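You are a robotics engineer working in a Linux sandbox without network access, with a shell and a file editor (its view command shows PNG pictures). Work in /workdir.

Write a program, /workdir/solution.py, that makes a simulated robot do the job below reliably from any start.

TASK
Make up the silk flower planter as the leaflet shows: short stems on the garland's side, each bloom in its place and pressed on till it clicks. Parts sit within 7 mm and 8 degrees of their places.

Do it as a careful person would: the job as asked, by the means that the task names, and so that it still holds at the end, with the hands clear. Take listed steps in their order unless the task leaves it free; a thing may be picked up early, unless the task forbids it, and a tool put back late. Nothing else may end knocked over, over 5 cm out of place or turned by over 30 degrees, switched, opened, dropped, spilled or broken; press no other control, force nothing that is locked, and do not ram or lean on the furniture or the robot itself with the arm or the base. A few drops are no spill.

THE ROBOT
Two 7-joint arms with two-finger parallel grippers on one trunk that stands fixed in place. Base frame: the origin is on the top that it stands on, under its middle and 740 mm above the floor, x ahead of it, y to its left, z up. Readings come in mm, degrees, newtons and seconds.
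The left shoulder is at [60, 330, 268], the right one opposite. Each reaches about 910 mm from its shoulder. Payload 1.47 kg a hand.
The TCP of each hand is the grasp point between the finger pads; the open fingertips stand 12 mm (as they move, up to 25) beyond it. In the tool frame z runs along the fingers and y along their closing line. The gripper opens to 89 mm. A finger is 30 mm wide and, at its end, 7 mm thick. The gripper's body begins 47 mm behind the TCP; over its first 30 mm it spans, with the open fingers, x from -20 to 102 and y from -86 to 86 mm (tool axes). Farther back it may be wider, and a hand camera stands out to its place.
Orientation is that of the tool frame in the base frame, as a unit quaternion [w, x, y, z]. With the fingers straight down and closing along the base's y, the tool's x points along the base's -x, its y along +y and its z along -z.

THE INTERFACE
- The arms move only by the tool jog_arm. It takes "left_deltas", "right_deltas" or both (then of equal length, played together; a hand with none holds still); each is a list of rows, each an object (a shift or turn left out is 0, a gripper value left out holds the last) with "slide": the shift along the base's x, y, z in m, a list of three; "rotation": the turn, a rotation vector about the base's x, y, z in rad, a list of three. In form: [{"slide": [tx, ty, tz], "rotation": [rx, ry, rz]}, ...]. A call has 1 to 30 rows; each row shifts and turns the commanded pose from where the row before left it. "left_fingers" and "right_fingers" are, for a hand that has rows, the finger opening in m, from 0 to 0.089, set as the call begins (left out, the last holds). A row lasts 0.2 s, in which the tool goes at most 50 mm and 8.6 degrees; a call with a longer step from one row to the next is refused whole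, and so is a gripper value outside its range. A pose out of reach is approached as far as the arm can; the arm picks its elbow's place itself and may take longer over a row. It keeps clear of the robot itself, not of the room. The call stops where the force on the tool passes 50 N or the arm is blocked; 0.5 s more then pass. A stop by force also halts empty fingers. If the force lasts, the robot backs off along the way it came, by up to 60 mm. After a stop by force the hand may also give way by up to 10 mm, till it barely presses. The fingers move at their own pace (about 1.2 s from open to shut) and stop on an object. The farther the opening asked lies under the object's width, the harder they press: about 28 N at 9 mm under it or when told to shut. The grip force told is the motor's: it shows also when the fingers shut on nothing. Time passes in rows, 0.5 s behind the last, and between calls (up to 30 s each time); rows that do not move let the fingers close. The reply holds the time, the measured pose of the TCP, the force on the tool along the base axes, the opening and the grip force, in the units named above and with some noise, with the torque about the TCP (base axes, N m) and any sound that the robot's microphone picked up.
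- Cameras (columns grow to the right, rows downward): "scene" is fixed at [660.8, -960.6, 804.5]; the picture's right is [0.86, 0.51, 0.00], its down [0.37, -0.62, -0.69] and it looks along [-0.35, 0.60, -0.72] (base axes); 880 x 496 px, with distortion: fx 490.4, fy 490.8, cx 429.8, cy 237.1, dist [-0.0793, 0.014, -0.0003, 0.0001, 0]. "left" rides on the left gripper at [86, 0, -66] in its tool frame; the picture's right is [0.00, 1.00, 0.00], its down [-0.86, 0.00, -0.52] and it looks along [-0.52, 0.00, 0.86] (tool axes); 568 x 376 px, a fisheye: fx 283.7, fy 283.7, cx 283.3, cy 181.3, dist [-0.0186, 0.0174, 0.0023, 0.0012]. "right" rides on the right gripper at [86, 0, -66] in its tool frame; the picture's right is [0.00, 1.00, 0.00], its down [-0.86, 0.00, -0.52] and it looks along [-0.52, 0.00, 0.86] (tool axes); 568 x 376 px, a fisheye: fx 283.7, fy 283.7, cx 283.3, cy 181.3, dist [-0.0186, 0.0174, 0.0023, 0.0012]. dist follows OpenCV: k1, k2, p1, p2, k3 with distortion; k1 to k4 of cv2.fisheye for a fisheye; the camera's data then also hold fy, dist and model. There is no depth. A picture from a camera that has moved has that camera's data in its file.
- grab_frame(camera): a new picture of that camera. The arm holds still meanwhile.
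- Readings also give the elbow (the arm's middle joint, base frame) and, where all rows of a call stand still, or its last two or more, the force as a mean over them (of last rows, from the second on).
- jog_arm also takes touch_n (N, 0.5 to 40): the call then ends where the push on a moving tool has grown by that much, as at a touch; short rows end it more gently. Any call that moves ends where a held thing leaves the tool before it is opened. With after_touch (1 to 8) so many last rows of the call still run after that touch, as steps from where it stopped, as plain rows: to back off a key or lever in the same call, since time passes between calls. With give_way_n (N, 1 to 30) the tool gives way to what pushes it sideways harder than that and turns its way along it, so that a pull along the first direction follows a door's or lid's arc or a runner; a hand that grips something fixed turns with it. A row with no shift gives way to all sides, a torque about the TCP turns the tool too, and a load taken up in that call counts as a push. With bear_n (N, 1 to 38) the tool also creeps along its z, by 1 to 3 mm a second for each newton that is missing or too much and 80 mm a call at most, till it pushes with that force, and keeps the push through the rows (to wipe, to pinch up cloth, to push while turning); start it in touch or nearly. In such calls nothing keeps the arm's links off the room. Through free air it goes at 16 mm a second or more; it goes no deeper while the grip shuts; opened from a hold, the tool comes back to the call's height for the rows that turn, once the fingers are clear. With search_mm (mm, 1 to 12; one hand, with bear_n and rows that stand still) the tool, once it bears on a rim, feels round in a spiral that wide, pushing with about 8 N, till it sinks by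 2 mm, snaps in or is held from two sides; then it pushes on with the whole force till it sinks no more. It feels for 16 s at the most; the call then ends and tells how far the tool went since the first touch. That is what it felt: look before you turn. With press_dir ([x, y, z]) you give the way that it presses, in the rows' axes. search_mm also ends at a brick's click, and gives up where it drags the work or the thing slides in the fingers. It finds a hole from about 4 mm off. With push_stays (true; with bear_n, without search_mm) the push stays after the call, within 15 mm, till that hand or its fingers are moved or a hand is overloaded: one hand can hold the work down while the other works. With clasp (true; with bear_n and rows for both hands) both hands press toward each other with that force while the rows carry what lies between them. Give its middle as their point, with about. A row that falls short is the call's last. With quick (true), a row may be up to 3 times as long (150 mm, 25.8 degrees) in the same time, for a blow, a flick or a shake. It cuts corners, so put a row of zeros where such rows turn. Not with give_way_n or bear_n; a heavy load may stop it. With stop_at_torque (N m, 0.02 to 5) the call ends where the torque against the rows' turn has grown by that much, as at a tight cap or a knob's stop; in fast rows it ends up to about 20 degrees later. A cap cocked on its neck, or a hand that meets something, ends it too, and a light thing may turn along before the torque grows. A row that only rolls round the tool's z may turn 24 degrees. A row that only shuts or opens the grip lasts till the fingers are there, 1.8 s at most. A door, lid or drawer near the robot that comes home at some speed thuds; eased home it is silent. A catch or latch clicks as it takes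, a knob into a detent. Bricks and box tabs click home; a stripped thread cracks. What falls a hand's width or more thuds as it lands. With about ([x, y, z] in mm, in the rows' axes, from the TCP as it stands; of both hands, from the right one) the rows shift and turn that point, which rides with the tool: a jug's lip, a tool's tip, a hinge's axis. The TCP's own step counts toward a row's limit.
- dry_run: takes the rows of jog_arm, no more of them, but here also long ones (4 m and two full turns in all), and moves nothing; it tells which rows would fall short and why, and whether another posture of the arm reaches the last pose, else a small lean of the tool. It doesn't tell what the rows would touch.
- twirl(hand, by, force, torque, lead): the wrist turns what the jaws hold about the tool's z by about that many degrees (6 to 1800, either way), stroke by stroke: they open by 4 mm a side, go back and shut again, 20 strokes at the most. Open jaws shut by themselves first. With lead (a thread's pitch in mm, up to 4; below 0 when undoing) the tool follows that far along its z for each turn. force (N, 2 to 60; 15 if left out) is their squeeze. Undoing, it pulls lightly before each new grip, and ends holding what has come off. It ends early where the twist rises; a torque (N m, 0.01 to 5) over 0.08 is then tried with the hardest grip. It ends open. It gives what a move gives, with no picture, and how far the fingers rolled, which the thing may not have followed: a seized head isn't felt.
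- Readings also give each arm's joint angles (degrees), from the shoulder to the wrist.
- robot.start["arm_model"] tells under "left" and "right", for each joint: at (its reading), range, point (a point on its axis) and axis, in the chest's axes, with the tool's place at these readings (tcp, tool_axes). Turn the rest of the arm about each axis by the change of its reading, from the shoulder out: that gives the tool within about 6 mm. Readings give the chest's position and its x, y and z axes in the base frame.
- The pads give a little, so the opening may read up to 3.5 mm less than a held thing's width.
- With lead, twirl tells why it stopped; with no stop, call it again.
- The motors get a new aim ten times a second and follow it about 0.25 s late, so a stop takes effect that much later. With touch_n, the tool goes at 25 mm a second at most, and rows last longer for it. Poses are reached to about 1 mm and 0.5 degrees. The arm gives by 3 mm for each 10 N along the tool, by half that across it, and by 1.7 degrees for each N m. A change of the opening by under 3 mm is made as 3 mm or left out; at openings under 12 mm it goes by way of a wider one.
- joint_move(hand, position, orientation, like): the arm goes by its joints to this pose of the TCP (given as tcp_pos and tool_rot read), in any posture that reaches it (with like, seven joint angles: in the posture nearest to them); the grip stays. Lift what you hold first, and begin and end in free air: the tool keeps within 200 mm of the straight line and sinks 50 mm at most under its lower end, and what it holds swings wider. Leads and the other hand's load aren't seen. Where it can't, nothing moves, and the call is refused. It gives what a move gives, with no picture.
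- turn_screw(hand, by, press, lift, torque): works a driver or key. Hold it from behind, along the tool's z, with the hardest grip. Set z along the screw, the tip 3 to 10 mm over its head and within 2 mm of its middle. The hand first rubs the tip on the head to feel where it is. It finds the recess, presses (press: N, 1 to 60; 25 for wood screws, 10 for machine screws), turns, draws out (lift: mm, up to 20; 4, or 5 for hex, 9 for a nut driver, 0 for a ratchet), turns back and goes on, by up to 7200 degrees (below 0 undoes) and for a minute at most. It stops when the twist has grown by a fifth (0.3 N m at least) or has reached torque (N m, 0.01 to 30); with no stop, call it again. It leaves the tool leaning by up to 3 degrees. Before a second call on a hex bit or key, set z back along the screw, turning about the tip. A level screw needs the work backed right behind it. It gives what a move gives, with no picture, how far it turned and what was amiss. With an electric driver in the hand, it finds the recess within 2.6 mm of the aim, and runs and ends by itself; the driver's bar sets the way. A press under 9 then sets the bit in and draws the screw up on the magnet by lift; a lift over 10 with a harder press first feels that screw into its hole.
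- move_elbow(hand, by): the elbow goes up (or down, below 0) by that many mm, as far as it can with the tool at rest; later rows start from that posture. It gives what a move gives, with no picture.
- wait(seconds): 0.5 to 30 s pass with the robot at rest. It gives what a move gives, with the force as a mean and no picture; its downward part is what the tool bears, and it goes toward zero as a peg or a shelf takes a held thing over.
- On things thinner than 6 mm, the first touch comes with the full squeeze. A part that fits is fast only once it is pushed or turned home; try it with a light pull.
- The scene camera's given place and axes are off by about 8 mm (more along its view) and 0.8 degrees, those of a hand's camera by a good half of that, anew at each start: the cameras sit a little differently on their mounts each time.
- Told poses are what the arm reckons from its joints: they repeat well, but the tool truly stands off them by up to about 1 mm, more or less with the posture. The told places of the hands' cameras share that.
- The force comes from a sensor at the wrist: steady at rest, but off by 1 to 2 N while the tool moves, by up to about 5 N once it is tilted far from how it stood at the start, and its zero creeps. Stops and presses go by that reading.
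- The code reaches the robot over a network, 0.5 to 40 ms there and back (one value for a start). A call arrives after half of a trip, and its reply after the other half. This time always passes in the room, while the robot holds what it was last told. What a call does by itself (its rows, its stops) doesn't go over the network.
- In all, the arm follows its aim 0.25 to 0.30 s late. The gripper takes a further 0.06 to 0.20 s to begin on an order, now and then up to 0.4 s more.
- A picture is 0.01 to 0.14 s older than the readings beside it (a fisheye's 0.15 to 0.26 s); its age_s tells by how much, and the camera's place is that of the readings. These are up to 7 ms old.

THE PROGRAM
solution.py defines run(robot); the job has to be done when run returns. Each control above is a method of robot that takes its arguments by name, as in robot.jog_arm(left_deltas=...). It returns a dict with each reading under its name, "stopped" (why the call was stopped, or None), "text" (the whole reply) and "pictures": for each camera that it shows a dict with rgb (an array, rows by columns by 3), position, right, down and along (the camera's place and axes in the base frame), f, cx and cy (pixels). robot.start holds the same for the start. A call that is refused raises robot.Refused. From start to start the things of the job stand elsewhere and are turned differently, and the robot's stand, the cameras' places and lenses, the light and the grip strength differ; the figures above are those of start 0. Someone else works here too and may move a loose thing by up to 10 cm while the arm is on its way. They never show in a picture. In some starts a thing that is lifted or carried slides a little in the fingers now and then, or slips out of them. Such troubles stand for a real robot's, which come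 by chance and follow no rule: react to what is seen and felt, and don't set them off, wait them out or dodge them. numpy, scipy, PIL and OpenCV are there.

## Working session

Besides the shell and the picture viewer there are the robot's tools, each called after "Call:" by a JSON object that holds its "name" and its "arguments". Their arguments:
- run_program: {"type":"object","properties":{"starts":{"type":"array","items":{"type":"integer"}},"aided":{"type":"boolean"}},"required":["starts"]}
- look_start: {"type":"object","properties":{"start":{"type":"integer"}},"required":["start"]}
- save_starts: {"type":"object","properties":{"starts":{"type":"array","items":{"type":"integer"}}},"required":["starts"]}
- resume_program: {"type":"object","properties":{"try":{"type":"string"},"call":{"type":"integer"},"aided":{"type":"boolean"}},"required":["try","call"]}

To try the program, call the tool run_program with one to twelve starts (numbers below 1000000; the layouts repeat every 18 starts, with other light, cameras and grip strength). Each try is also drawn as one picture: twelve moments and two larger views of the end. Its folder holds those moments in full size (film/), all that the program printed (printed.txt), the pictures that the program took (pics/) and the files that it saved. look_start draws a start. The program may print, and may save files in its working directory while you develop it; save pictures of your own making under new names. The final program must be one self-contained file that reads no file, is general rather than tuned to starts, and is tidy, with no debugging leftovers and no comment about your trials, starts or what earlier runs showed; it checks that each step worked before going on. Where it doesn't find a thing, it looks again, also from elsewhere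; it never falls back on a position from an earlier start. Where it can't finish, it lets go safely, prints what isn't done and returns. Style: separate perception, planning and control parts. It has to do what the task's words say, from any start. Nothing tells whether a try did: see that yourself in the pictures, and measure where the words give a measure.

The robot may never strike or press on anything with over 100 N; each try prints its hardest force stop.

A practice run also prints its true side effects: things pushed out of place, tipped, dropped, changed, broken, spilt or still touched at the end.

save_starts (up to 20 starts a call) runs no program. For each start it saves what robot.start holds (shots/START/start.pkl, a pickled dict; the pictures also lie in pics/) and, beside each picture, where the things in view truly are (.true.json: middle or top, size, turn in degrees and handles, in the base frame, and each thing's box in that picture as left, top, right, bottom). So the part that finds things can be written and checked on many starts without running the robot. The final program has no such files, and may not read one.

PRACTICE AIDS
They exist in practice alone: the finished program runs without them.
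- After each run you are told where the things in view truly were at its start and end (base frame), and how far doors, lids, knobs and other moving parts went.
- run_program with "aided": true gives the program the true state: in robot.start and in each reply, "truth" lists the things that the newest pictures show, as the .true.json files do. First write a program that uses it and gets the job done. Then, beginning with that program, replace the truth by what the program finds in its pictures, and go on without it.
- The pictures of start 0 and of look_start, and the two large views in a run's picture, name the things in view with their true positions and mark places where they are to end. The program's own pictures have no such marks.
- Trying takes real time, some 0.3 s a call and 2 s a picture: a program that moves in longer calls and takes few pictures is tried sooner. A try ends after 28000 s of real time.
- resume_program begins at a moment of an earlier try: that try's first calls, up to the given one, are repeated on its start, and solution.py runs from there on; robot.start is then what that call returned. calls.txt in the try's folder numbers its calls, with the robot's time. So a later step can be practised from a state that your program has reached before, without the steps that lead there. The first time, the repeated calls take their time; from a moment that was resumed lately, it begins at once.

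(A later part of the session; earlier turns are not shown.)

```bash
cd /workdir; cat src/o_look.py src/p_grasp.py
```

```text
HAND_EYE = Pose((86, 0, -66), axes_from((-0.517, 0, 0.856), (0, 1, 0)))


def looking(target, distance, slant, yaw, aim=(0.0, 0.0)):
    """The tool pose whose camera looks at the target toward this yaw, slanted from straight down.

    The target then shows so many degrees to the right of the picture's middle, and so many away from the fingers."""
    along = heading(yaw) * np.sin(np.radians(slant)) - UP * np.cos(np.radians(slant))
    sight = Pose(target - distance * along, axes_from(along, heading(yaw + 90)))
    return sight * Pose(R=turn((1, 0, 0), aim[1]) @ turn((0, 1, 0), aim[0])).inverse() * HAND_EYE.inverse()


def viewpoints(target, distance, slant, yaw, side, taken, room, line):
    """Tool poses for a close picture from one side (-1, 0 or 1) of a yaw, and what each costs.

    They keep away from lines of sight through bulky things in the room, and from the views already taken:
    round the line, if the target runs along one."""
    poses, costs, across = [], [], np.eye(3) - np.outer(line, line)
    swings = (0, -15, 15, -35, 35, -60, 60, -100, 100, 180)
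    for swing, steeper, farther in itertools.product(swings, (0, 14, -12, 30), (0, 45, 100)):
        pose = looking(target, distance + farther, slant - steeper, yaw + 32 * side + swing, (-12 * side, 9))
        eye = (pose * HAND_EYE).p
        apart = min((angle_between(*([eye, view.pose.p] - target) @ across) for view in taken), default=90)
        if slant - steeper >= 0 and apart > 14:
            poses.append(pose)
            costs.append(0.7 * abs(swing) + abs(steeper) + 0.35 * farther + 4 * max(28 - apart, 0))
    ways = unit([(pose * HAND_EYE).p - target for pose in poses])
    sights = target + ways[:, None] * np.arange(38, distance, 12)[:, None]
    bulky = [solid for solid in room
             if not isinstance(solid, Turned) or solid.outline[:, 1].max() > 10 and not isinstance(solid, Foliage)]
    return poses, costs + 7 * np.clip(12 - clearance(bulky, sights, 0.0).min(1), 0, 12)


def best_posture(space, here, poses, costs):
    """The easiest free posture for one of the poses, as (index, joints); None if there is none."""
    gaps = space.tool_gap(np.array([pose.p for pose in poses]), np.array([pose.R for pose in poses]))
    free = [k for k in np.argsort(costs, kind="stable") if gaps[k] > TRAVEL_GAP]
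    for first in range(0, len(free), 24):
        batch = np.array(free[first:first + 24])
        index, q, slack = postures(space, [poses[k] for k in batch], max(8, 96 // len(batch)), here)
        if len(q):
            best = np.argmin(costs[batch[index]] + strain(q) + 0.3 * effort(q, here) - np.minimum(slack, 15))
            return batch[index[best]], q[best]
    return None


def parking(space, here, work):
    """A posture close by in which the arm is drawn back from the work, a solid."""
    roll = np.clip(here[6], -150, 150)
    q = RANDOM.uniform([here[0] - 130, -50, 0, 50, 0, 25, roll], [here[0] + 130, 10, 0, 130, 0, 100, roll], (400, 7))
    q = q[space.slack(q, TRAVEL_GAP) > 15]
    R, t = space.arm.links(q)
    p, tool_R = space.arm.tool_poses(R, t)
    centres = np.concatenate([space.arm.link_centres(R, t), carried(space.tool_spheres[::12], tool_R, p)], 1)
    intrusion = np.maximum(150 - work.distance(centres), 0).mean(1)
    ranked = q[np.argsort(intrusion + 0.15 * effort(q, here) + 0.3 * strain(q))]
    if not len(ranked):
        raise Trouble(f"the {space.arm.hand} arm finds no place to wait")
    direct = (goal for goal in ranked[:60] if space.slack(np.linspace(here, goal, 40)[8:], TRAVEL_GAP).min() > 0)
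    return next(direct, ranked[0])


def spots_to_survey(view, table, shoulders):
    """The spots within the arms' reach at which the fixed camera does not show bare table."""
    spots = table.points(35.0).reshape(-1, 3)
    reach = cdist(spots, level(shoulders)).min(1)
    spots = spots[(reach < 800) & (reach > 70) & (spots[:, 0] > -40) & (table.wall().distance(spots) > 70)]
    bare = cv2.erode((view.classes == TABLE).astype(np.uint8), np.ones((21, 21)))
    return spots[view.read(bare, view.pixels(spots)) == 0]


class Coverage:
    """Which spots have been seen steeply from how many places, and where a camera would add most."""

    def __init__(self, spots, height):
        self.spots, self.eyes, self.counts, self.wanted = spots, [], np.zeros(len(spots)), 4
        eyes = np.unique(np.round(level(spots) / 130), axis=0) * 130 + height * UP
        self.poses = [looking(eye, 0, 18, yaw) for eye in eyes for yaw in range(0, 360, 45)]

    def _seen(self, view, eye):
        return view.read(~view.hidden, view.pixels(self.spots, eye)) & (angle_between(eye.p - self.spots, UP) < 50)

    def add(self, view):
        self.counts += self._seen(view, view.pose)
        self.eyes.append(view.pose.p)

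    def viewpoints(self, sample):
        """The tool poses for pictures worth taking, and their costs; the sample is any picture of that hand."""
        lack = np.maximum(self.wanted - self.counts, 0)
        eyes = [pose * HAND_EYE for pose in self.poses]
        gains = np.array([(cdist([eye.p], self.eyes).min() > 120) * lack[self._seen(sample, eye)].sum()
                          for eye in eyes])
        useful = np.flatnonzero(gains > 18)
        return [self.poses[k] for k in useful], -200 * gains[useful] / max(gains.max(), 1)


@dataclass
class Hold:
    """A way to grip: the thing as it then lies in the tool frame, the opening to come with and the one to ask."""
    load: object
    opening: float
    squeeze: float
    cost: float

    def tool_poses(self, thing):
        own = self.load.frames()[0].inverse()
        return [frame * own for frame in thing.frames()]

    def reach_down(self):
        """How much of a stem stands out beyond the fingers, toward its foot."""
        return ((np.array([(x, 0, fingertip(7)) for x in (-FINGER_HALF_WIDTH, FINGER_HALF_WIDTH)]) - self.load.foot)
                @ self.load.axis).min()


def holder_holds(holder, mounting):
    """The holder hangs by the middle of its upper edges, with the tool upright or slanted along it.

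    To be mounted, it must be held by its top."""
    families = []
    rolls = [roll for roll in ((0,) if mounting else (0, 90, -90, 180)) if abs(abs(roll) - holder.lean) < 70]
    for roll, slant in itertools.product(rolls, (0, -13, 13, -25, 25)):
        width, height = np.roll(SIZES["holder"][1:], roll // 90)
        axes = turn((0, 1, 0), slant + 180)
        corner = np.array([-FINGER_HALF_WIDTH * np.sign(axes[0, 2] * abs(slant)), 0, fingertip(width)])
        families.append([])
        for depth, play in itertools.product((24, 13.5), (20, 12)):
            top = Pose(corner * [0.3, 1, 1] + (depth + 0.7 * corner[0] * axes[0, 2]) * axes[:, 2], axes)
            load = Crate("holder", top * Pose(-(height + SIZES["holder"][2]) / 2 * UP)).rolled(roll)
            families[-1].append(Hold(load, width + play, width - 10, abs(slant) + 20 - play + 2.5 * (24 - depth)))
    return families


def stem_holds(stem, mounting):
    """Stems are held in a corner of the pads, under the leaves or else over them. Above 0, the slant turns the foot
    toward the camera. The bite is how far the corner reaches past the stem. A standing stem turns its leaves aside."""
    slants = (45, 55, 36, 65) if mounting else (90, -90, 70, -115, 45, -135)
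    bites = (10, 8, 6, 4.5, 3.3) if mounting else (10, 8, 6, 4.5, 3.3, 2.4)
    if stem.kind == "short":
        spans = {52: 0, 108: 70}
    else:
        spans = {76: 0, 64: 8, 90: 12, 103: 25, **({} if mounting else {48: 40, 163: 70})}
    families, pads = [], hand_spheres(8)
    for top, slant in itertools.product(spans, slants):
        axis, inward = turn((0, 1, 0), slant) @ -UP, np.sign(slant) * turn((0, 1, 0), slant)[:, 0]
        corner = np.array([-FINGER_HALF_WIDTH * np.sign(inward[0] + 1e-9 * slant), 0, fingertip(7)])
        families.append([])
        for bite, opening in itertools.product(bites, (26, 17)):
            along = top - min(bite * abs(axis[2] / axis[0]), 14) if abs(slant) <= 90 else top - 22
            load = Part(stem.kind, corner + bite * inward - along * axis, axis)
            cost = spans[top] + 10 * slants.index(slant) + 200 / bite - 20 + 1.5 * (26 - opening)
            if stem.lean < 45 or clearance([load.leaves()], pads[:, :3], pads[:, 3]).min() > -3.5:
                families[-1].append(Hold(load, opening, 0, cost))
    return [family for family in families if family]


def bloom_holds(bloom, mounting):
    """Blooms are held by their waist near a corner of the pads, with the socket slanted toward the camera.

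    One that is upside down is best held from far aside, so that it can be laid on its side. One that lies in a corner
    may have to be taken askew, between its face and its socket."""
    families, leans = [], [(slant, 0) for slant in (30, 37, 22, 44, 12)]
    if bloom.overturned:
        leans = [] if mounting else [(slant, 0) for slant in (-141, 116, -146, 165, 145, -165)]
    elif not mounting:
        leans += [(slant, 0) for slant in (60, -15, 80, -40)]
        askew = [*itertools.product((50, 75, 25, -35), (-25, 25)), *itertools.product((15, 40, -20, 65), (-48, 48)),
                 *itertools.product((25, 0.1, -25), (-60, 60))]
        leans += askew * bool(bloom.lean > 25)
    for number, (slant, skew) in enumerate(leans):
        axis = turn((0, 1, 0), slant) @ turn((1, 0, 0), skew) @ -UP
        families.append([])
        for inset, opening in itertools.product((11, 7), (62, 53)):
            point = np.array([(inset - FINGER_HALF_WIDTH) * np.sign(slant), 0, fingertip(BLOOM_WIDTH) - inset])
            cost = 5 * min(number, 9) + abs(skew) + 3 * (11 - inset) + 1.5 * (62 - opening)
            families[-1].append(Hold(Part(bloom.kind, point - BLOOM_WAIST * axis, axis), opening, 33, cost))
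    return families


def holds(thing, mounting):
    """Families of holds that turn the arm alike, the best first."""
    ways = holder_holds if thing.kind == "holder" else stem_holds if thing.is_stem else bloom_holds
    families = [sorted(family, key=lambda hold: hold.cost) for family in ways(thing, mounting)]
    return sorted(families, key=lambda family: family[0].cost)


@dataclass
class Visit:
    """Straight moves at a thing or its place. The open fingers go between goal and aside; the load goes between
    goal, above and aloft. The posture is that in which the arm begins them."""
    goal: Pose
    aside: Pose
    above: Pose
    aloft: Pose
    cost: float
    posture: np.ndarray = None

    def path(self, picking):
        return [self.aside, self.goal, self.above, self.aloft][::1 if picking else -1]


@dataclass
class Transfer:
    hand: str
    hold: Hold
    thing: object
    place: object
    pick: Visit
    put: Visit
    mounting: bool

    @property
    def grip_cost(self):
        return self.hold.cost + self.pick.cost

    @property
    def cost(self):
        return self.grip_cost + self.put.cost


HOVER = 65.0
LEAST_GAP, TIGHT_GAP, GOOD_GAP, TABLE_GAP = 1.0, 3.0, 12.0, 1.2


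def grasp_gaps(room, centres, radii):
    """Like clearance, but foliage counts as a tight fit even some way into it."""
    leaves = clearance([solid for solid in room if isinstance(solid, Foliage)], centres, radii)
    rest = clearance([solid for solid in room if not isinstance(solid, Foliage)], centres, radii)
    return np.minimum(rest, np.maximum(leaves, TIGHT_GAP + 0.25 * (leaves - TIGHT_GAP)))


def sweep(room, spheres, poses, shifts):
    """For straight ways that begin at the poses, the gap of each sphere at each step."""
    centres = carried(spheres, np.array([pose.R for pose in poses]), np.array([pose.p for pose in poses]))
    return grasp_gaps(room, centres + np.multiply.outer(np.linspace(0, 1, 6), shifts)[:, :, None], spheres[:, 3])


def tightness(gaps):
    """The cost of sweeps; infinite where they come too near."""
    each = gaps.min(0)
    least = each.min(1)
    costs = 1.5 * norm(np.maximum(GOOD_GAP - each, 0)) + 25 * np.maximum(TIGHT_GAP - least, 0)
    return np.where(least > LEAST_GAP, costs, np.inf)


def ways_out(room, spheres, poses, ways):
    """For each pose, the shift along the best of its ways that leads into free air, and its cost."""
    shifts = HOVER * unit([np.broadcast_to(way, (len(poses), 3)) for way in ways])
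    sweeps = [sweep(room, spheres, poses, shift) for shift in shifts]
    costs = np.array([tightness(gaps) + 2 * np.maximum(TRAVEL_GAP - gaps[-1].min(1), 0) + 2 * k
                      for k, gaps in enumerate(sweeps)])
    return shifts[costs.argmin(0), np.arange(len(poses))], costs.min(0)


def free_goals(room, spheres, goals):
    centres = carried(spheres, np.array([goal.R for goal in goals]), np.array([goal.p for goal in goals]))
    above = np.flatnonzero((centres[..., 2] - spheres[:, 3]).min(1) > TABLE_GAP)
    gaps = grasp_gaps(room, centres[above], spheres[:, 3]).min(1)
    return [goals[k] for k in above[gaps > LEAST_GAP]]


def visits(room, hold, thing, rise):
    """The visits at which the gripper stays clear of the room (less the table). The load is free so high above.

    A stem may graze what it lies against."""
    spheres = hand_spheres(hold.opening)
    goals = free_goals(room + KEEP_OUT, spheres, hold.tool_poses(thing))
    if not goals:
        return []
    back, aboves = -np.array([goal.R[:, 2] for goal in goals]), [goal.shifted(rise * UP) for goal in goals]
    if thing.kind in STEM_LENGTH:
        ways = [level(back), level(back) + 0.2 * UP] if thing.lean < 45 else [UP, back + UP]
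    elif thing.kind in BLOOMS:
        ways = [back, thing.axis if thing.lean < 60 else UP, level(back) + 0.3 * UP]
    else:
        ways = [[UP - goal.R[2, 1] * goal.R[:, 1] for goal in goals]]
    asides, open_costs = ways_out(room + KEEP_OUT, spheres, goals, ways)
    load, at_rest = hold.load.spheres(), thing.spheres()
    if thing.kind in STEM_LENGTH:
        load[:, 3] -= np.maximum(TIGHT_GAP - clearance(room, at_rest[:, :3], at_rest[:, 3]), 0)
    loaded = np.vstack([hand_spheres(hold.squeeze + 9), load])
    alofts, load_costs = ways_out(room, loaded, aboves, [UP, back + UP, level(back) + 0.3 * UP])
    costs = open_costs + 0.5 * load_costs
    if thing.kind in STEM_LENGTH and thing.lean > 45:
        costs += 60 * np.abs([goal.R[2, 1] for goal in goals])
    return [Visit(goal, goal.shifted(aside), above, above.shifted(aloft), cost)
            for goal, aside, above, aloft, cost in zip(goals, asides, aboves, alofts, costs) if np.isfinite(cost)]


def best_visit(space, here, options, picking):
    """The visit that the arm can make most easily, with its posture; None if it can make none."""
    if not options:
        return None
    options = sorted(options, key=lambda visit: visit.cost)[::len(options) // 25 + 1]
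    index, q, slack = postures(space, [visit.path(picking)[0] for visit in options], max(16, 300 // len(options)), here)
    costs = (np.array([options[k].cost for k in index]) + 0.5 * strain(q) + 0.08 * effort(q, here)
             + np.maximum(15 - slack, 0))
    for k in np.argsort(costs)[:24]:
        if follow(space, q[k], options[index[k]].path(picking)[1:]) is not None:
            return replace(options[index[k]], cost=costs[k], posture=q[k])
    return None


def sunk(thing):
    """How far a thing has to rise to be out of the planter or a hole, or off a stem's pin."""
    if thing.kind == "holder":
        return max(SIZES["planter"][2] - thing.box.bounds[0][2], 15.0)
    if thing.kind in STEM_LENGTH:
        tops = np.array([SIZES["block"][2], SIZES["holder"][2] + PLANTER_FLOOR]) - thing.foot[2]
        return tops[int(thing.foot[2] > 15)] if thing.lean < 45 else 20.0
    return PIN + 1


def drop_point(hold, place):
    """Where the load is let go. What goes into something goes as far down as the fingers allow, and sinks the rest.
    What is to come to rest on another side is turned far enough to tip the rest of the way."""
    if place.kind in BLOOMS:
        if place.lean < 45 or place.overturned:
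            return place
        tipping = turn(np.cross(UP, place.axis), 76 - place.lean)
        return place.placed(Pose().turned(tipping, place.middle).shifted(5.5 * UP))
    if place.kind in STEM_LENGTH and place.lean < 45:
        return place.placed(Pose(max(HOLE_DEPTH + 3.5 - hold.reach_down(), 0) * UP))
    if place.kind == "holder" and abs(place.pose.R[2] @ hold.load.pose.R[2]) < 0.5:
        corners, along = place.box.corners(), place.pose.R[:, 0]
        return place.placed(Pose().turned(turn(along, 31), corners[np.argmin(corners @ (np.cross(UP, along) + UP))]))
    spheres, floor = hand_spheres(hold.opening), SIZES["planter"][2] if place.kind == "holder" and place.seated else 0.0
    lowest = max((pose.out(spheres[:, :3])[:, 2] - spheres[:, 3]).min() for pose in hold.tool_poses(place))
    return place.placed(Pose(max(floor + 2.5 - lowest, 0.5) * UP))


def put_visits(room, hold, place):
    drop = drop_point(hold, place)
    return visits(room, hold, drop, sunk(drop) + 14)


def wary(visit, misses):
    """The visit, at a higher cost if grips like its own have failed."""
    alike = sum(np.all(np.array(visit.goal.gap(miss)) < (7, 20)) for miss in misses)
    return replace(visit, cost=visit.cost + 45 * alike)


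def plan_transfer(space, here, room, thing, place, mounting, misses):
    """The best way for this arm to take the thing to the place; None if there is none."""
    best = None
    for family in holds(thing, mounting):
        if best and family[0].cost > best.cost - 25:
            break
        options = []
        for hold in family:
            if len(options) == 3:
                break
            picks = [wary(visit, misses) for visit in visits(room, hold, thing, sunk(thing) + 14)]
            puts = put_visits(room, hold, place) if picks else []
            if puts:
                options.append((hold.cost + min(v.cost for v in picks) + min(v.cost for v in puts), hold, picks, puts))
        for _, hold, picks, puts in sorted(options, key=lambda option: option[0])[:2]:
            pick = best_visit(space.opened(hold.opening), here, picks, picking=True)
            put = pick and best_visit(space.opened(hold.opening), pick.posture, puts, picking=False)
            if put:
                plan = Transfer(space.arm.hand, hold, thing, place, pick, put, mounting)
                best = min(best or plan, plan, key=lambda plan: plan.cost)
                break
    return best


@dataclass
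class Entry:
    """The holder leaning into the planter by one corner, which lies toward its end and its side."""
    goal: Pose
    corner: np.ndarray
    end: np.ndarray
    side: np.ndarray
    DIP, PLAY, STANDOFF = 7.0, 2.0, 5.0

    def leans(self):
        """Corner down, long edge down, and level."""
        roll = turn(np.cross(UP, self.side), 12)
        return turn(np.cross(UP, self.end), 4) @ roll, roll, np.eye(3)

    def first_offset(self):
        return (SIZES["planter"][2] - self.corner[2] - self.DIP) * UP - self.STANDOFF * (self.end + self.side)

    def pose(self, lean, offset):
        return self.goal.turned(lean, self.corner).shifted(offset)


def best_entry(space, here, goal, holder):
    """The corner that leaves the gripper most room; the goal is the tool's pose at which the holder is let go."""
    options = []
    for signs in itertools.product((1, -1), repeat=2):
        corner = holder.pose.out(np.array([*signs, 0]) * SIZES["holder"] / 2)
        entry = Entry(goal, corner, *(sign * axis for sign, axis in zip(signs, holder.pose.R.T)))
        pose = entry.pose(entry.leans()[0], entry.first_offset())
        path = follow(space, here, [pose])
        if path is not None:
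            options.append((space.tool_gap(pose.p[None], pose.R[None])[0] - 0.1 * strain(path[-1])[0], entry))
    if not options:
        raise Misfit("the arm can't lean the holder into the planter")
    return max(options, key=lambda option: option[0])[1]


def covering(thing, parts):
    """The stems that lie across a thing."""
    if thing.kind == "holder":
        return [part for part in parts if thing.box.distance(part.probes() - 12 * UP).min() < 0]
    line = thing.at(np.linspace(0, thing.length, 40))
    above = []
    for stem in parts:
        if stem is not thing and stem.is_stem:
            points = stem.at(np.linspace(0, stem.length, 60))
            over = (cdist(level(line), level(points)) < (5 if thing.is_stem else 18)) & (points[:, 2] > line[:, 2:] + 2)
            above += [stem] * bool(over.any())
    return above


def resting_leans(thing):
    """How a thing may be set down, the best first: an overturned one is righted in steps, or else moved as it is."""
    if thing.kind == "holder":
        return [90 * (thing.lean > 135)]
    if thing.is_stem:
        return [90]
    return [ON_ITS_SIDE, UPSIDE_DOWN] if thing.overturned else [UPRIGHT] + [ON_ITS_SIDE] * bool(thing.lean > 25)


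def resting_ways(kind, lean, spot, outward):
    """The ways in which a thing can rest at a spot, each with its cost for an arm that comes along this bearing."""
    ways = []
    for yaw in range(-180, 180, 45):
        if kind == "holder":
            crate = Crate(kind, upright(spot, outward + yaw)).rolled(lean)
            ways.append((RANDOM.uniform(0, 20), crate.placed(Pose(-crate.box.bounds[0][2] * UP))))
        elif kind in STEM_LENGTH:
            axis = unit(heading(outward + 180 + yaw) + 18 / (STEM_LENGTH[kind] - 42) * UP)
            stem = Part(kind, spot - level(axis) * STEM_LENGTH[kind] / 2 + 3 * UP, axis)
            ways.append((0.2 * max(abs(yaw) - 60, 0), stem))
        elif lean == ON_ITS_SIDE or not yaw:
            axis = turn(heading(outward + 90 + yaw), lean) @ UP
            bloom = Part(kind, spot + BLOOM_RESTS[lean] * UP - BLOOM_WAIST * axis, axis)
            ways.append((RANDOM.uniform(0, 20) + 0.1 * abs(yaw), bloom))
    return ways


def resting_places(scene, thing, shoulder):
    """Places on bare table at which a thing could be set down, the handiest for an arm first."""
    spots = scene.table.points(45.0).reshape(-1, 3)
    handy = (np.abs(norm(spots - level(shoulder)) - 440) < 230) & (spots[:, 0] > 100)
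    spots = spots[scene.table.holds(spots, 110) & handy]
    room, places = scene.room([thing]) + scene.fixtures, []
    spots = spots[clearance(room, spots + 15 * UP, 0.0) > 40]
    costs = (0.1 * np.abs(norm(spots - level(shoulder)) - 470) + 0.08 * norm(spots - thing.middle)
             - 0.3 * clearance(room, spots + 15 * UP, 70.0))
    for lean, count in zip(resting_leans(thing), (8, 4)):
        options = [(cost + more, place) for cost, spot in zip(costs, spots)
                   for more, place in resting_ways(thing.kind, lean, spot, bearing(spot - shoulder))]
        chosen = []
        for _, place in sorted(options, key=lambda option: option[0]):
            spheres = place.spheres()
            if (clearance(room, spheres[:, :3], spheres[:, 3]).min() > 28
                    and all(norm(place.middle - seen.middle) > 40 for seen in chosen)):
                bare, pale = votes(shown(scene.views, level(spheres[:, :3]), scene.walls()), TABLE, PALE)
                chosen += [place] * bool((bare > pale).mean() > 0.9)
                if len(chosen) == count:
                    break
        places += chosen
    return places


class Planner:
    """Chooses the arm, the thing and the way. The stations map each hand, the likelier first, to its space and joints;
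    the misses are the tool poses of grips that have failed."""
    EASY, HARD = 85.0, 150.0

    def __init__(self, scene, stations, misses):
        self.scene, self.stations, self.misses = scene, stations, misses

    def transfer(self, hand, thing, place, mounting, without=()):
        room = self.scene.room([thing, *without])
        space, here = self.stations[hand]
        if norm([thing.middle, place.middle] - space.arm.shoulder).max() > 950:
            return None
        return plan_transfer(space.among(room + [TABLE_TOP]), here, room, thing, place, mounting, self.misses)

    def direct(self, things, place, without=()):
        """The best way to bring one of the things to the place. A change of arms counts against it."""
        best, least = None, np.inf
        for number, hand in enumerate(self.stations):
            for thing in things if least > self.EASY + 40 * number else []:
                plan = self.transfer(hand, thing, place, True, without)
                if plan and plan.cost + 35 * number < least:
                    best, least = plan, plan.cost + 35 * number
                if least < self.EASY:
                    break
        return best

    def aside(self, thing, place=None):
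        """A way to set a thing down where it is free, and from where it can be brought to the place, if given."""
        shoulders = [space.arm.shoulder for space, _ in self.stations.values()]
        shoulder = min(shoulders, key=lambda p: norm(p - (place or thing).middle))
        for spot in resting_places(self.scene, thing, shoulder) if self.can_take(thing) else []:
            plans = [plan for hand in self.stations if (plan := self.transfer(hand, thing, spot, False))]
            onward = plans and place and self.direct([spot], place, [thing])
            if plans and (not place or onward and onward.grip_cost < self.EASY):
                return min(plans, key=lambda plan: plan.cost)
        return None

    def can_take(self, thing, without=()):
        room = self.scene.room([thing, *without])
        for family in holds(thing, False):
            options = [visit for hold in family[-3:] for visit in visits(room, hold, thing, sunk(thing) + 14)]
            if any(best_visit(space.among(room + [TABLE_TOP]), here, options, picking=True)
                   for space, here in self.stations.values()):
                return True
        return False

    def blockers(self, thing):
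        """The parts that keep a thing from being taken, the worst first."""
        gaps = {part: cdist(part.probes(), thing.probes()).min() for part in self.scene.loose if part is not thing}
        near = [part for part in sorted(gaps, key=gaps.get)[:3] if gaps[part] < 120]
        if self.can_take(thing) or not self.can_take(thing, near):
            return []
        return sorted(near, key=lambda part: not self.can_take(thing, [part]))

    def next_move(self, kind, place):
        """A transfer to the place or else one that prepares it: of a part to a handier spot, or out of the way.

        None if there is none."""
        loose = self.scene.loose
        needed = [solid for solid in place.solids() if not isinstance(solid, Foliage)]
        for part in loose:
            if min(solid.distance(part.probes()).min() for solid in needed) < 4:
                return part.kind == kind and self.direct([part], place) or self.aside(part)
        things = [self.scene.holder] if kind == "holder" else [part for part in loose if part.kind == kind]
        free = [thing for thing in things if not covering(thing, loose)]
        plan = self.direct(free, place)
        if plan and (plan.cost < self.HARD or plan.grip_cost < self.EASY):
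            return plan
        for thing in free:
            detour = self.aside(thing, place)
            if detour and (not plan or detour.pick.cost < plan.pick.cost - 15):
                return detour
        if plan:
            return plan
        for thing in things:
            for part in covering(thing, loose) or self.blockers(thing) + [thing]:
                detour = not covering(part, loose) and self.aside(part)
                if detour:
                    return detour
        return None
```

```bash
cd /workdir; cat src/r_rig.py src/f_scene.py
```

```text
# ======================================================================================
# Control
# ======================================================================================

WIDE_OPEN = 88.0
WIDTHS = {"holder": (53.5, 65), "long": (3.5, 11), "short": (3.5, 11), **dict.fromkeys(BLOOMS, (34.5, 49))}


def other(hand):
    return HANDS[1 - HANDS.index(hand)]


class Rig:
    """The robot's readings, cameras and plain moves."""

    def __init__(self, robot):
        self.robot, self.state = robot, robot.start
        self.arms = {hand: Arm(hand, self.state["arm_model"][hand], self.state["chest position"]) for hand in HANDS}
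        self.shoulders = [arm.shoulder for arm in self.arms.values()]
        self.cameras = {name: Camera() for name in ("scene", *HANDS)}
        self.loads = dict.fromkeys(HANDS)

    def joints(self, hand):
        return np.array(self.state[hand + "_joint angles"], float)

    def pose(self, hand):
        axes = Rotation.from_quat(np.roll(self.state[hand + "_tool_rot"], -1)).as_matrix()
        return Pose(self.state[hand + "_tcp_pos"], axes)

    def opening(self, hand):
        return float(np.clip(self.state[hand + "_grip_width"], 0, 89))

    def force(self, hand):
        return np.array(self.state[hand + "_force"], float)

    def heard(self, sound):
        return any(sound in line for line in self.state["text"].splitlines() if "heard" in line)

    def grips(self, hand, kind):
        """Whether the fingers press on something as wide as a thing of this kind."""
        low, high = WIDTHS[kind]
        return low < self.opening(hand) < high and self.state[hand + "_grip_force"] > 5

    def held(self):
        """The loads by hand, as they now lie in the room."""
        return {hand: load.placed(self.pose(hand)) for hand, load in self.loads.items() if load}

    def tool_spheres(self, hand):
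        load = self.loads[hand]
        return np.vstack([hand_spheres(self.opening(hand))] + ([load.spheres()] if load else []))

    def solids(self, hand, berth=35.0):
        return self.arms[hand].solids(self.joints(hand), self.tool_spheres(hand), berth)

    def space(self, hand, room, tool_spheres=None):
        tool_spheres = self.tool_spheres(hand) if tool_spheres is None else tool_spheres
        return Space(self.arms[hand], tool_spheres, room, self.solids(other(hand)))

    def photo(self, camera):
        self.state = self.robot.wait(seconds=0.5)
        picture = self.robot.grab_frame(camera=camera)["pictures"][camera]
        spheres, grippers = [POLE_SPHERES], {}
        for hand in HANDS:
            *links, _ = self.solids(hand, berth=0)
            grippers[hand] = placed_spheres(hand_spheres(self.opening(hand)), self.pose(hand)) + [0, 0, 0, 1]
            spheres += [np.column_stack([balls.centres, balls.radii + 6]) for balls in links]
            spheres += [grippers[hand], self.arms[hand].flange]
            if self.loads[hand]:
                spheres.append(placed_spheres(self.loads[hand].spheres(), self.pose(hand)) + [0, 0, 0, 2])
        tool = self.pose(camera) if camera in HANDS else None
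        return View(picture, self.cameras[camera], np.vstack(spheres), tool, grippers.get(camera))

    def travel(self, space, goal):
        """Go by the joints to a posture, round whatever is in the way."""
        hand = space.arm.hand
        for _ in range(4):
            path = route(space, self.joints(hand), goal)
            if path is None:
                break
            if all(self._swing(space.arm, corner, corner is path[-1]) for corner in path):
                return
        raise NoWay(f"the {hand} arm finds no free way")

    def _swing(self, arm, goal, last):
        """One straight line of the joints, in steps that the arm accepts. False if it takes a posture of its own."""
        start = self.joints(arm.hand)
        stops = list(np.linspace(goal, start, int(effort(start, goal) / 55) + 2)[:-1])
        while stops:
            q = stops[-1]
            if not self._joint_move(arm, q):
                if effort(start, q) > 8:
                    stops.append((start + q) / 2)
                    continue
                self.glide(arm.hand, arm.pose(q), leeway=16.0)
            start = stops.pop()
            planned, taken = arm.link_centres(*arm.links([q, self.joints(arm.hand)]))[:, arm.link_of >= 3]
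            if norm(planned - taken).max() > 60 and (stops or not last):
                return False
        return True

    def _joint_move(self, arm, q):
        pose = arm.pose(q)
        try:
            self.state = self.robot.joint_move(
                hand=arm.hand, position=pose.p.tolist(), like=q.tolist(),
                orientation=np.roll(Rotation.from_matrix(pose.R).as_quat(), 1).tolist())
        except self.robot.Refused:
            return False
        if self.state["stopped"]:
            raise Trouble(f"the {arm.hand} arm was stopped on its way: {self.state['stopped']}")
        return True

    def jog(self, hand, rows, **options):
        self.state = self.robot.jog_arm(**{hand + "_deltas": rows}, **options)
        return self.state["stopped"]

    def feel(self, hand, goal, touch, creep=0.0):
        """Go in a straight line, slowly over the last mm, till something pushes back. Returns the way that is left."""
        start = self.pose(hand)
        distance, angle = start.gap(goal)
        slow = np.linspace(min(creep, distance), 0, int(min(creep, distance) / 1.5) + 2 if creep else 1)
        brisk = np.linspace(distance, slow[0], int(max((distance - slow[0]) / 20, angle / 6)) + 2)
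        shares = -np.diff(np.concatenate([brisk, slow[1:]])) / max(distance, 1e-6)
        turns = np.where(np.arange(len(shares)) < len(brisk) - 1, 1 / (len(brisk) - 1), 0)
        spin = Rotation.from_matrix(goal.R @ start.R.T).as_rotvec()
        rows = [{"slide": (share * (goal.p - start.p) / 1000).tolist(), "rotation": (part * spin).tolist()}
                for share, part in zip(shares, turns)]
        stopped = self.jog(hand, rows, touch_n=touch)
        if stopped and "as was asked" not in stopped:
            raise Trouble(f"the {hand} arm was stopped: {stopped}")
        return (goal.p - self.pose(hand).p) @ unit(goal.p - start.p)

    def glide(self, hand, goal, touch=8.0, leeway=4.0):
        """Go in a straight line through what should be free air."""
        for _ in range(2):
            self.feel(hand, goal, touch)
            distance, angle = self.pose(hand).gap(goal)
            if self.state["stopped"] or distance < 2.5 and angle < 2:
                break
        if distance > leeway or angle > 0.75 * leeway:
            trouble = Trouble if self.state["stopped"] else NoWay
            raise trouble(f"the {hand} hand came to a stop {distance:.0f} mm from its aim")

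    def shift(self, hand, by):
        """A plain short move, which may press on something."""
        stopped = self.jog(hand, [{"slide": (np.asarray(by) / 1000).tolist()}])
        if stopped:
            raise Trouble(f"the {hand} arm was stopped: {stopped}")

    def fingers(self, hand, opening):
        self.jog(hand, [{"slide": [0, 0, 0]}], **{hand + "_fingers": opening / 1000})
        return self.opening(hand)


@dataclass
class Scene:
    """What is known of the things on the table. Mounted parts are kept by (hole, kind), in the holder's frame.

    A hole is unchecked from when a stem is brought to it till it has been looked at closely."""
    table: Table
    fixtures: list
    crates: dict = field(default_factory=dict)
    loose: list = field(default_factory=list)
    mounted: dict = field(default_factory=dict)
    unchecked: set = field(default_factory=set)
    views: list = field(default_factory=list)
    garland_known: bool = False

    @property
    def holder(self):
        return self.crates["holder"]

    @property
    def seated(self):
        return "holder" in self.crates and self.holder.seated

    def things(self):
        return [*self.crates.values(), *self.loose, *(self.standing(*key) for key in self.mounted)]

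    def room(self, without=()):
        """The solids that stand on the table, and the wall."""
        things = [thing for thing in self.things() if thing not in without]
        return [self.table.wall()] + [solid for thing in things for solid in thing.solids()]

    def walls(self, without=None):
        return [wall for crate in self.crates.values() if crate is not without for wall in crate.walls()]

    def bloom_boxes(self, half):
        return [Box(Pose(part.middle), [-half] * 3, [half] * 3) for part in self.things() if part.kind in BLOOMS]

    def ground(self, point):
        """The height of the top under a point."""
        boxes = [crate.box for kind, crate in self.crates.items() if kind in ("block", "board", "holder")]
        tops = [box.bounds[1][2] for box in boxes if box.distance(np.array([*point[:2], box.pose.p[2]])) < 0]
        return max(tops, default=0.0)

    def standing(self, hole, kind):
        return self.mounted[hole, kind].placed(self.holder.pose)

    def place(self, hole, kind):
        """Where a part belongs."""
        if kind == "holder":
            return Crate(kind, self.crates["planter"].pose.shifted(PLANTER_FLOOR * UP), seated=True)
        if kind in STEM_LENGTH:
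            return Part(kind, self.holder.pose.out(HOLES[hole] - HOLE_DEPTH * UP), UP)
        return Part(kind, self.standing(hole, stem_for(hole)).tip - (PIN + 1) * UP, UP)

    def open_steps(self):
        """For each of the leaflet's steps that isn't done, the parts still wanted, by hole."""
        steps = [{hole: kind for hole, kind in step.items()
                  if not ((hole, kind) in self.mounted or kind == "holder" and self.seated)}
                 for step in STEPS]
        return [step for step in steps if step]

    def wanted(self):
        return Counter(kind for step in self.open_steps() for kind in step.values() if kind != "holder")

    def unseen(self, held=()):
        """The kinds of things that should be on the table, unless they are held, and have not been found."""
        wanted = Counter(["holder", "planter", "leaflet", "block", "board"]) + self.wanted()
        return list((wanted - Counter(thing.kind for thing in [*self.crates.values(), *self.loose, *held])).elements())

    def add(self, thing):
        if isinstance(thing, Crate):
            self.crates[thing.kind] = thing
        else:
            self.loose.append(thing)

    def remove(self, thing):
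        if isinstance(thing, Crate):
            del self.crates[thing.kind]
        else:
            self.loose.remove(thing)

    def mount(self, hole, part):
        self.mounted[hole, part.kind] = part.placed(self.holder.pose.inverse())

    def take_stock(self, views):
        """Find everything afresh in pictures of the whole table."""
        self.views = views
        self._find_crates(views)
        for hole in self.unchecked:
            self.mount(hole, self.place(hole, stem_for(hole)))
        for hole, kind in list(self.mounted):
            part = self.standing(hole, kind)
            if (presence(part, views, self.walls()) < -0.2
                    or hole in self.unchecked and stem_at(part, views, self.walls())[1] < 0.25):
                del self.mounted[hole, kind]
        standing = [solid for key in self.mounted for solid in self.standing(*key).solids()]
        hull = Hull(views, self.table, self.crates.values(), self.fixtures + standing)
        self.loose = []
        for part in find_stems(hull) + [bloom for kind in BLOOMS for bloom in find_blooms(hull, kind)]:
            ground = self.ground(part.middle)
            if not part.is_stem and part.middle[2] - ground < BLOOM_WAIST - 4:
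                part, _ = study_bloom(part, views, self.walls(), ground)
            if sum(part.kind == known.kind for known in self.loose) < self.wanted()[part.kind]:
                self.loose.append(part)

    def _find_crates(self, views):
        """A crate that is too much hidden to be found is kept where it was, as long as its colour shows there."""
        former = self.crates
        if self.garland_known:
            self._follow_planter(views)
        else:
            holder = find_holder(views, self.table, PLANTER_FLOOR if self.seated else 0.0)
            self.crates = {"holder": holder} if holder else {}
        for kind in ("leaflet", "planter", "block", "board"):
            walls = [known.box for known in self.crates.values()]
            if kind == "planter" and self.seated:
                crate = planter_round(self.holder)
            else:
                crate = find_crate(kind, views, self.table, walls)
            if kind in former and (crate is None or norm(crate.middle - former[kind].middle) > 150):
                crate = former[kind] if presence(former[kind], views, walls) > 0 else crate
            if crate:
                self.crates[kind] = fit_rim(crate, views) if kind == "planter" else crate

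    def _follow_planter(self, views):
        """Keep the seated holder where it is known to be, unless the views show it elsewhere."""
        holder, count = fit_holes(self.holder, views)
        if count < 8:
            holder = find_crate("holder", views, self.table, floor=PLANTER_FLOOR, least=0.6) or self.holder
            holder = self.holder.placed(self.holder.motion_to(fit_holes(holder, views, reach=14)[0]))
        distance, angle = holder.pose.gap(self.holder.pose)
        self.crates = {"holder": holder if distance > 6 or angle > 3 else self.holder}

    def confirm(self, views, near, reach=260.0):
        """Make sure that the things near a point are still where they were seen."""
        for thing in self.things():
            if norm(thing.middle - near) < reach and thing.kind != "leaflet":
                if presence(thing, views, self.walls(thing)) < (0 if isinstance(thing, Crate) else -0.3):
                    raise Trouble(f"{name(thing)} is no longer where it was seen")

    def restudy(self, thing, views):
        """Place a loose thing anew by close pictures."""
        walls = self.walls(thing)
        if thing.kind == "holder" and thing.lean < 3:
            seen, count = fit_holes(thing, views, reach=12, doubt=(10, 10, 3, 1, 1, 5))
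            sure = count >= 3
        elif thing.kind == "holder":
            seen, share = study_holder(thing, views, walls)
            sure = share > 0.25
        elif thing.is_stem:
            seen, share, _ = best_stem(thing.middle, thing.axis, views, walls, [thing.kind])
            sure = share > 0.3
        else:
            seen, share = study_bloom(thing, views, walls, self.ground(thing.middle))
            sure = share > 0.3
        if not sure:
            raise Trouble(f"{name(thing)} is not made out from close by")
        self.remove(thing)
        self.add(seen)
        return seen

    def restudy_holder(self, views):
        """Place the seated holder anew by its empty holes."""
        holder, count = fit_holes(self.holder, views, reach=9, doubt=(3, 3, 1, 0.05, 0.05, 1))
        if not count:
            raise Trouble("the holder's holes are not where they were seen")
        self.crates["holder"] = holder

    def restudy_stem(self, hole, views):
        """Place a mounted stem anew; it may lean a little in its hole."""
        stem = self.standing(hole, stem_for(hole))
        walls, pivot = self.walls() + self.bloom_boxes(17), Pose(stem.at(HOLE_DEPTH))
        stem, share = fit(stem, views, walls, (2, 2, 1.5, 1, 1, 1e-3), pivot, reaches=(6, 3, 2))
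        if share < 0.25:
            raise Trouble(f"the stem in hole {hole} is not where it was seen")
        self.mount(hole, stem)

    def check_hole(self, hole, views):
        """Count the stem in a hole as mounted if close pictures show it at the bottom, and else as loose."""
        place = self.place(hole, stem_for(hole))
        stem, share = stem_at(place, views, self.walls())
        self.unchecked.remove(hole)
        del self.mounted[hole, place.kind]
        if share < 0.35:
            raise Trouble(f"no stem is seen standing in hole {hole}")
        if abs(stem.tip[2] - place.tip[2]) < 5:
            self.mount(hole, stem)
        else:
            self.add(stem)

    def turn_to_garland(self, views):
        """Set the holder's -y on the garland's side, if the views tell which that is."""
        planter = Crate("planter", self.holder.placed(self.holder.motion_to(self.crates["planter"])).pose)
        side = garland_side(planter, views, self.walls(self.crates["planter"]) + self.bloom_boxes(24))
        self.garland_known = abs(side) >= 1
        if side >= 1:
            self.crates["holder"] = replace(self.holder, pose=self.holder.frames()[1])


def stem_for(hole):
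    return "long" if hole % 2 else "short"


def name(thing):
    return f"the {thing.kind}" + (" stem" if thing.kind in STEM_LENGTH else " bloom" if thing.kind in BLOOMS else "")
```

```bash
cd /workdir; sed -n 395,470p runs/038_start99/calls.txt | awk '{printf "%s %s %s | ", $1,$2,$4} END{print ""}'; ls runs/038_start99/pics/*.png | sed -n 100,125p | xargs -n1 basename | tr '\n' ' '; cat runs/038_start99/pics/100_*.json; ls runs/038_start99/film
```

```text
395 653.3 wait | 396 653.3 grab_frame | 397 654.8 joint_move | 398 656.1 joint_move | 399 657.6 joint_move | 400 658.6 wait | 401 658.6 grab_frame | 402 679.0 joint_move | 403 680.5 joint_move | 404 710.7 wait | 405 710.7 grab_frame | 406 713.6 wait | 407 713.6 grab_frame | 408 714.5 jog_arm | 409 715.5 wait | 410 715.5 grab_frame | 411 717.4 joint_move | 412 719.0 joint_move | 413 721.1 joint_move | 414 722.5 joint_move | 415 723.5 wait | 416 723.5 grab_frame | 417 725.9 joint_move | 418 726.9 wait | 419 726.9 grab_frame | 420 729.0 joint_move | 421 730.0 wait | 422 730.0 grab_frame | 423 732.2 joint_move | 424 733.4 joint_move | 425 734.5 wait | 426 734.5 grab_frame | 427 737.4 joint_move | 428 739.4 joint_move | 429 740.4 wait | 430 740.4 grab_frame | 431 742.0 joint_move | 432 744.2 joint_move | 433 745.2 wait | 434 745.2 grab_frame | 435 748.2 joint_move | 436 751.6 joint_move | 437 752.6 wait | 438 752.6 grab_frame | 439 754.3 joint_move | 440 756.5 joint_move | 441 757.5 wait | 442 757.5 grab_frame | 443 759.8 joint_move | 444 762.0 joint_move | 445 764.1 joint_move | 446 765.1 wait | 447 765.1 grab_frame | 448 782.5 joint_move | 449 783.8 joint_move | 450 814.0 wait | 451 814.0 grab_frame | 452 816.8 wait | 453 816.8 grab_frame | 454 817.6 jog_arm | 455 818.6 wait | 456 818.6 grab_frame | 457 821.2 joint_move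 | 458 822.2 wait | 459 822.2 grab_frame | 460 824.0 joint_move | 461 825.0 wait | 462 825.0 grab_frame | 463 828.1 joint_move | 464 829.1 wait | 465 829.1 grab_frame | 466 831.2 joint_move | 467 833.2 joint_move | 468 834.2 wait | 469 834.2 grab_frame | 470 836.4 joint_move | 
480_right.png 484_right.png 489_right.png 493_right.png 498_right.png 503_scene.png 505_scene.png 508_right.png 511_right.png 514_right.png 517_right.png 521_right.png 525_right.png 529_right.png 532_right.png 537_right.png 542_right.png 547_left.png 549_scene.png 552_right.png 555_right.png 558_right.png 561_right.png 564_right.png 568_right.png 572_right.png 00_0s.png
01_42s.png
02_114s.png
03_181s.png
04_280s.png
05_432s.png
06_625s.png
07_714s.png
08_817s.png
09_972s.png
10_1150s.png
11_1306s.pngcat: 'runs/038_start99/pics/100_*.json': No such file or directory
```

```bash
cd /workdir; sed -n 380,560p runs/038_start106/calls.txt | awk '{printf "%s %s %s | ", $1,$2,substr($4,1,5)} END{print ""}'; for r in 99 106; do grep -n grab_frame runs/038_start$r/calls.txt | awk '{printf "%d:%s ", NR,$1}' | sed 's/:[0-9]*:/:/g' | cut -c1-1500; echo; done
```

```text
380 600.6 grab_ | 381 603.0 joint | 382 606.2 jog_a | 383 607.2 wait | 384 607.2 grab_ | 385 608.3 jog_a | 386 610.6 jog_a | 387 612.5 jog_a | 388 613.6 jog_a | 389 616.8 jog_a | 390 618.1 joint | 391 619.1 wait | 392 619.1 grab_ | 393 620.6 joint | 394 622.0 joint | 395 623.0 wait | 396 623.0 grab_ | 397 627.5 joint | 398 629.9 joint | 399 632.4 joint | 400 633.4 wait | 401 633.4 grab_ | 402 635.7 joint | 403 636.7 wait | 404 636.7 grab_ | 405 639.7 jog_a | 406 641.5 joint | 407 642.5 wait | 408 642.5 grab_ | 409 646.5 jog_a | 410 647.8 jog_a | 411 649.7 jog_a | 412 652.9 jog_a | 413 655.4 joint | 414 657.7 joint | 415 659.0 joint | 416 660.0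 wait | 417 660.0 grab_ | 418 662.7 joint | 419 665.3 joint | 420 666.3 wait | 421 666.3 grab_ | 422 669.1 joint | 423 671.3 joint | 424 672.4 joint | 425 675.6 jog_a | 426 676.6 wait | 427 676.6 grab_ | 428 677.6 jog_a | 429 680.0 jog_a | 430 681.7 jog_a | 431 683.0 jog_a | 432 686.2 jog_a | 433 687.7 joint | 434 688.7 wait | 435 688.7 grab_ | 436 690.1 joint | 437 691.1 wait | 438 691.1 grab_ | 439 695.5 joint | 440 697.0 joint | 441 698.5 joint | 442 700.0 joint | 443 701.0 wait | 444 701.0 grab_ | 445 702.5 joint | 446 703.5 wait | 447 703.5 grab_ | 448 707.9 jog_a | 449 709.0 joint | 450 710.0 wait | 451 710.0 grab_ | 452 714.1 jog_a | 453 715.4 jog_a | 454 716.9 jog_a | 455 720.1 jog_a | 456 721.7 joint | 457 723.9 joint | 458 724.9 wait | 459 724.9 grab_ | 460 726.7 joint | 461 727.7 wait | 462 727.7 grab_ | 463 730.3 joint | 464 733.4 jog_a | 465 734.4 wait | 466 734.4 grab_ | 467 735.5 jog_a | 468 737.5 jog_a | 469 738.2 jog_a | 470 739.0 jog_a | 471 741.3 jog_a | 472 742.0 jog_a | 473 742.8 jog_a | 474 743.5 jog_a | 475 744.2 jog_a | 476 745.0 jog_a | 477 745.7 jog_a | 478 746.4 jog_a | 479 747.2 jog_a | 480 747.9 jog_a | 481 748.6 jog_a | 482 749.4 jog_a | 483 750.1 jog_a | 484 750.8 jog_a | 485 751.6 jog_a | 486 752.3 jog_a | 487 753.0 jog_a | 488 753.8 jog_a | 489 754.5 jog_a | 490 755.2 jog_a | 491 756.0 jog_a | 492 756.7 jog_a | 493 757.4 jog_a | 494 758.1 jog_a | 495 758.9 jog_a | 496 759.6 jog_a | 497 760.3 jog_a | 498 765.6 jog_a | 499 766.6 wait | 500 766.6 grab_ | 501 769.0 joint | 502 770.3 joint | 503 773.6 jog_a | 504 774.6 wait | 505 774.6 grab_ | 506 777.9 jog_a | 507 778.9 wait | 508 778.9 grab_ | 509 781.6 joint | 510 782.6 wait | 511 782.6 grab_ | 512 784.3 joint | 513 785.3 wait | 514 785.3 grab_ | 515 788.8 joint | 516 789.8 wait | 517 789.8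 grab_ | 518 791.8 joint | 519 792.8 wait | 520 792.8 grab_ | 521 796.1 joint | 522 797.1 wait | 523 797.1 grab_ | 524 800.6 joint | 525 803.3 joint | 526 804.3 wait | 527 804.3 grab_ | 528 805.8 joint | 529 807.0 joint | 530 808.0 wait | 531 808.0 grab_ | 532 809.4 joint | 533 810.7 joint | 534 812.7 joint | 535 813.7 wait | 536 813.7 grab_ | 537 815.7 joint | 538 818.3 joint | 539 819.3 wait | 540 819.3 grab_ | 541 821.1 joint | 542 822.6 joint | 543 823.6 wait | 544 823.6 grab_ | 545 838.3 wait | 546 838.3 grab_ | 547 839.5 wait | 548 839.5 grab_ | 549 840.6 wait | 550 840.6 grab_ | 551 843.8 joint | 552 844.8 wait | 553 844.8 grab_ | 554 848.0 joint | 555 849.0 wait | 556 849.0 grab_ | 557 850.9 joint | 558 851.9 wait | 559 851.9 grab_ | 560 854.5 joint | 
1:2 2:6 3:9 4:13 5:16 6:19 7:23 8:27 9:31 10:35 11:38 12:42 13:45 14:48 15:52 16:55 17:58 18:61 19:65 20:69 21:77 22:80 23:84 24:97 25:101 26:105 27:111 28:114 29:118 30:122 31:126 32:129 33:132 34:136 35:140 36:145 37:150 38:153 39:156 40:160 41:168 42:171 43:176 44:184 45:187 46:191 47:194 48:198 49:208 50:211 51:216 52:224 53:227 54:231 55:234 56:238 57:247 58:250 59:255 60:263 61:266 62:270 63:273 64:277 65:286 66:289 67:294 68:302 69:306 70:310 71:313 72:317 73:327 74:330 75:335 76:343 77:346 78:350 79:352 80:355 81:359 82:362 83:365 84:370 85:374 86:382 87:391 88:396 89:401 90:405 91:407 92:410 93:416 94:419 95:422 96:426 97:430 98:434 99:438 100:442 101:447 102:451 103:453 104:456 105:459 106:462 107:465 108:469 109:473 110:477 111:480 112:485 113:489 114:494 115:496 116:499 117:502 118:505 119:508 120:511 121:515 122:519 123:523 124:527 125:531 126:536 127:538 128:541 129:544 130:547 131:550 132:553 133:556 134:560 135:565 136:569 137:573 138:578 139:580 140:583 141:588 142:591 143:595 144:598 145:602 146:605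 147:609 148:613 149:617 150:620 151:622 152:625 153:628 154:631 155:634 156:638 157:641 158:645 159:650 160:654 161:658 162:661 163:663 164:666 165:669 166:672 167:675 168:679 169:683 170:686 171:690 172:694 173:698 

1:2 2:6 3:11 4:14 5:17 6:20 7:23 8:27 9:31 10:34 11:38 12:41 13:45 14:48 15:53 16:57 17:60 18:63 19:67 20:72 21:76 22:79 23:85 24:90 25:95 26:99 27:103 28:108 29:113 30:116 31:122 32:126 33:134 34:138 35:141 36:145 37:148 38:152 39:159 40:162 41:166 42:179 43:186 44:190 45:193 46:200 47:204 48:209 49:219 50:222 51:227 52:235 53:238 54:242 55:246 56:251 57:260 58:263 59:268 60:276 61:279 62:282 63:285 64:289 65:298 66:301 67:306 68:314 69:317 70:322 71:325 72:329 73:337 74:341 75:346 76:354 77:358 78:362 79:365 80:369 81:377 82:380 83:384 84:392 85:396 86:401 87:404 88:408 89:417 90:421 91:427 92:435 93:438 94:444 95:447 96:451 97:459 98:462 99:466 100:500 101:505 102:508 103:511 104:514 105:517 106:520 107:523 108:527 109:531 110:536 111:540 112:544 113:546 114:548 115:550 116:553 117:556 118:559 119:562 120:566 121:570 122:574 123:579 124:583 125:588 126:592 127:596 128:599 129:603 130:606 131:609 132:612 133:616 134:620 135:624 136:627 137:631 138:636 139:642 140:645 141:649 142:656 143:658 144:664 145:667 146:670 147:673 148:676 149:680 150:683 151:687 152:690 153:694 154:698 155:702 156:705 157:709 158:716 159:719 160:723 161:728 162:731 163:734 164:739 165:743 166:747 167:752 168:758 169:761 170:765 171:773 172:775 173:779 174:783 175:786 176:789 177:792 178:796 179:800 180:803 181:810 182:819 183:821 184:823 185:825 186:828 187:832 188:835 189:838 190:842 191:845 192:849 193:852 194:857 195:862 196:866 197:870 198:874 199:878 200:881 201:885 202:889 203:893 204:896 205:
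```

```bash
cd /workdir; ls runs/038_start106/pics/*.png | xargs -n1 basename | sort -n | awk '{printf "%d:%s ", NR-3,$1}' | cut -c1-2200; echo; cat runs/038_start106/pics/000_left.json; echo; cat runs/038_start106/printed.txt | head -5; head -3 runs/038_start106/calls.txt
```

```text
-2:000_left.png -1:000_right.png 0:000_scene.png 1:002_scene.png 2:006_left.png 3:012_left.png 4:016_left.png 5:020_left.png 6:023_left.png 7:027_left.png 8:031_left.png 9:036_left.png 10:040_left.png 11:044_left.png 12:048_left.png 13:053_left.png 14:056_left.png 15:062_right.png 16:067_right.png 17:071_right.png 18:074_right.png 19:079_right.png 20:086_left.png 21:090_left.png 22:094_left.png 23:101_left.png 24:106_left.png 25:112_left.png 26:117_left.png 27:122_right.png 28:127_right.png 29:133_right.png 30:136_right.png 31:143_right.png 32:148_right.png 33:157_left.png 34:162_left.png 35:165_left.png 36:170_left.png 37:173_left.png 38:177_left.png 39:185_left.png 40:189_left.png 41:193_left.png 42:207_left.png 43:215_right.png 44:220_right.png 45:223_right.png 46:231_left.png 47:235_left.png 48:240_left.png 49:251_left.png 50:254_left.png 51:260_left.png 52:268_left.png 53:272_left.png 54:276_left.png 55:280_left.png 56:285_left.png 57:295_left.png 58:298_left.png 59:303_left.png 60:312_left.png 61:315_left.png 62:318_left.png 63:321_left.png 64:326_left.png 65:335_left.png 66:338_left.png 67:344_left.png 68:352_left.png 69:355_left.png 70:360_left.png 71:364_left.png 72:368_left.png 73:376_left.png 74:380_left.png 75:386_left.png 76:394_left.png 77:398_left.png 78:402_left.png 79:406_left.png 80:410_left.png 81:418_left.png 82:421_left.png 83:426_left.png 84:434_left.png 85:438_left.png 86:443_left.png 87:446_left.png 88:451_left.png 89:460_left.png 90:464_left.png 91:471_left.png 92:479_left.png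 93:482_left.png 94:488_left.png 95:491_left.png 96:495_left.png 97:504_left.png 98:507_left.png 99:511_left.png 100:546_left.png 101:551_left.png 102:554_scene.png 103:557_left.png 104:560_left.png 105:563_left.png 106:566_left.png 107:569_left.png 108:573_left.png 109:577_left.png 110:582_left.png 111:586_left.png 112:591_left.png 113:593_left.png 114:595_scene.png 115:597_left.png 116:600_left.png 117:603_left.png 118:606_left.png 119:609_left.png 120:613_left.png 121:617_left.png 122:621_left.png 123:626_left.png 124:630_left.png 125:636_right.png 126:640_right.png 127:644_right.png 128:647_right.png 129:651_right.png 130:654_left.png 131:658_left.png 132:661_le

{"position": [277.3, 504.8, 422.2], "right": [-0.0036, 1.0, -0.0032], "down": [0.8556, 0.0048, 0.5176], "along": [0.5177, -0.0009, -0.8556], "f": 283.7, "cx": 283.3, "cy": 181.3, "fy": 283.7, "dist": [-0.0186, 0.0174, 0.0023, 0.0012], "model": "fisheye", "age_s": 0.199}
Trouble: the red bloom has shifted in the hand.
Trouble: the red bloom can't be brought to its place as it is held.
Trouble: not found: white.
Trouble: not found: white.
Trouble: the red bloom can't be brought to its place as it is held.
1 1.0 s wait
2 1.0 s grab_frame
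3 3.6 s joint_move
```

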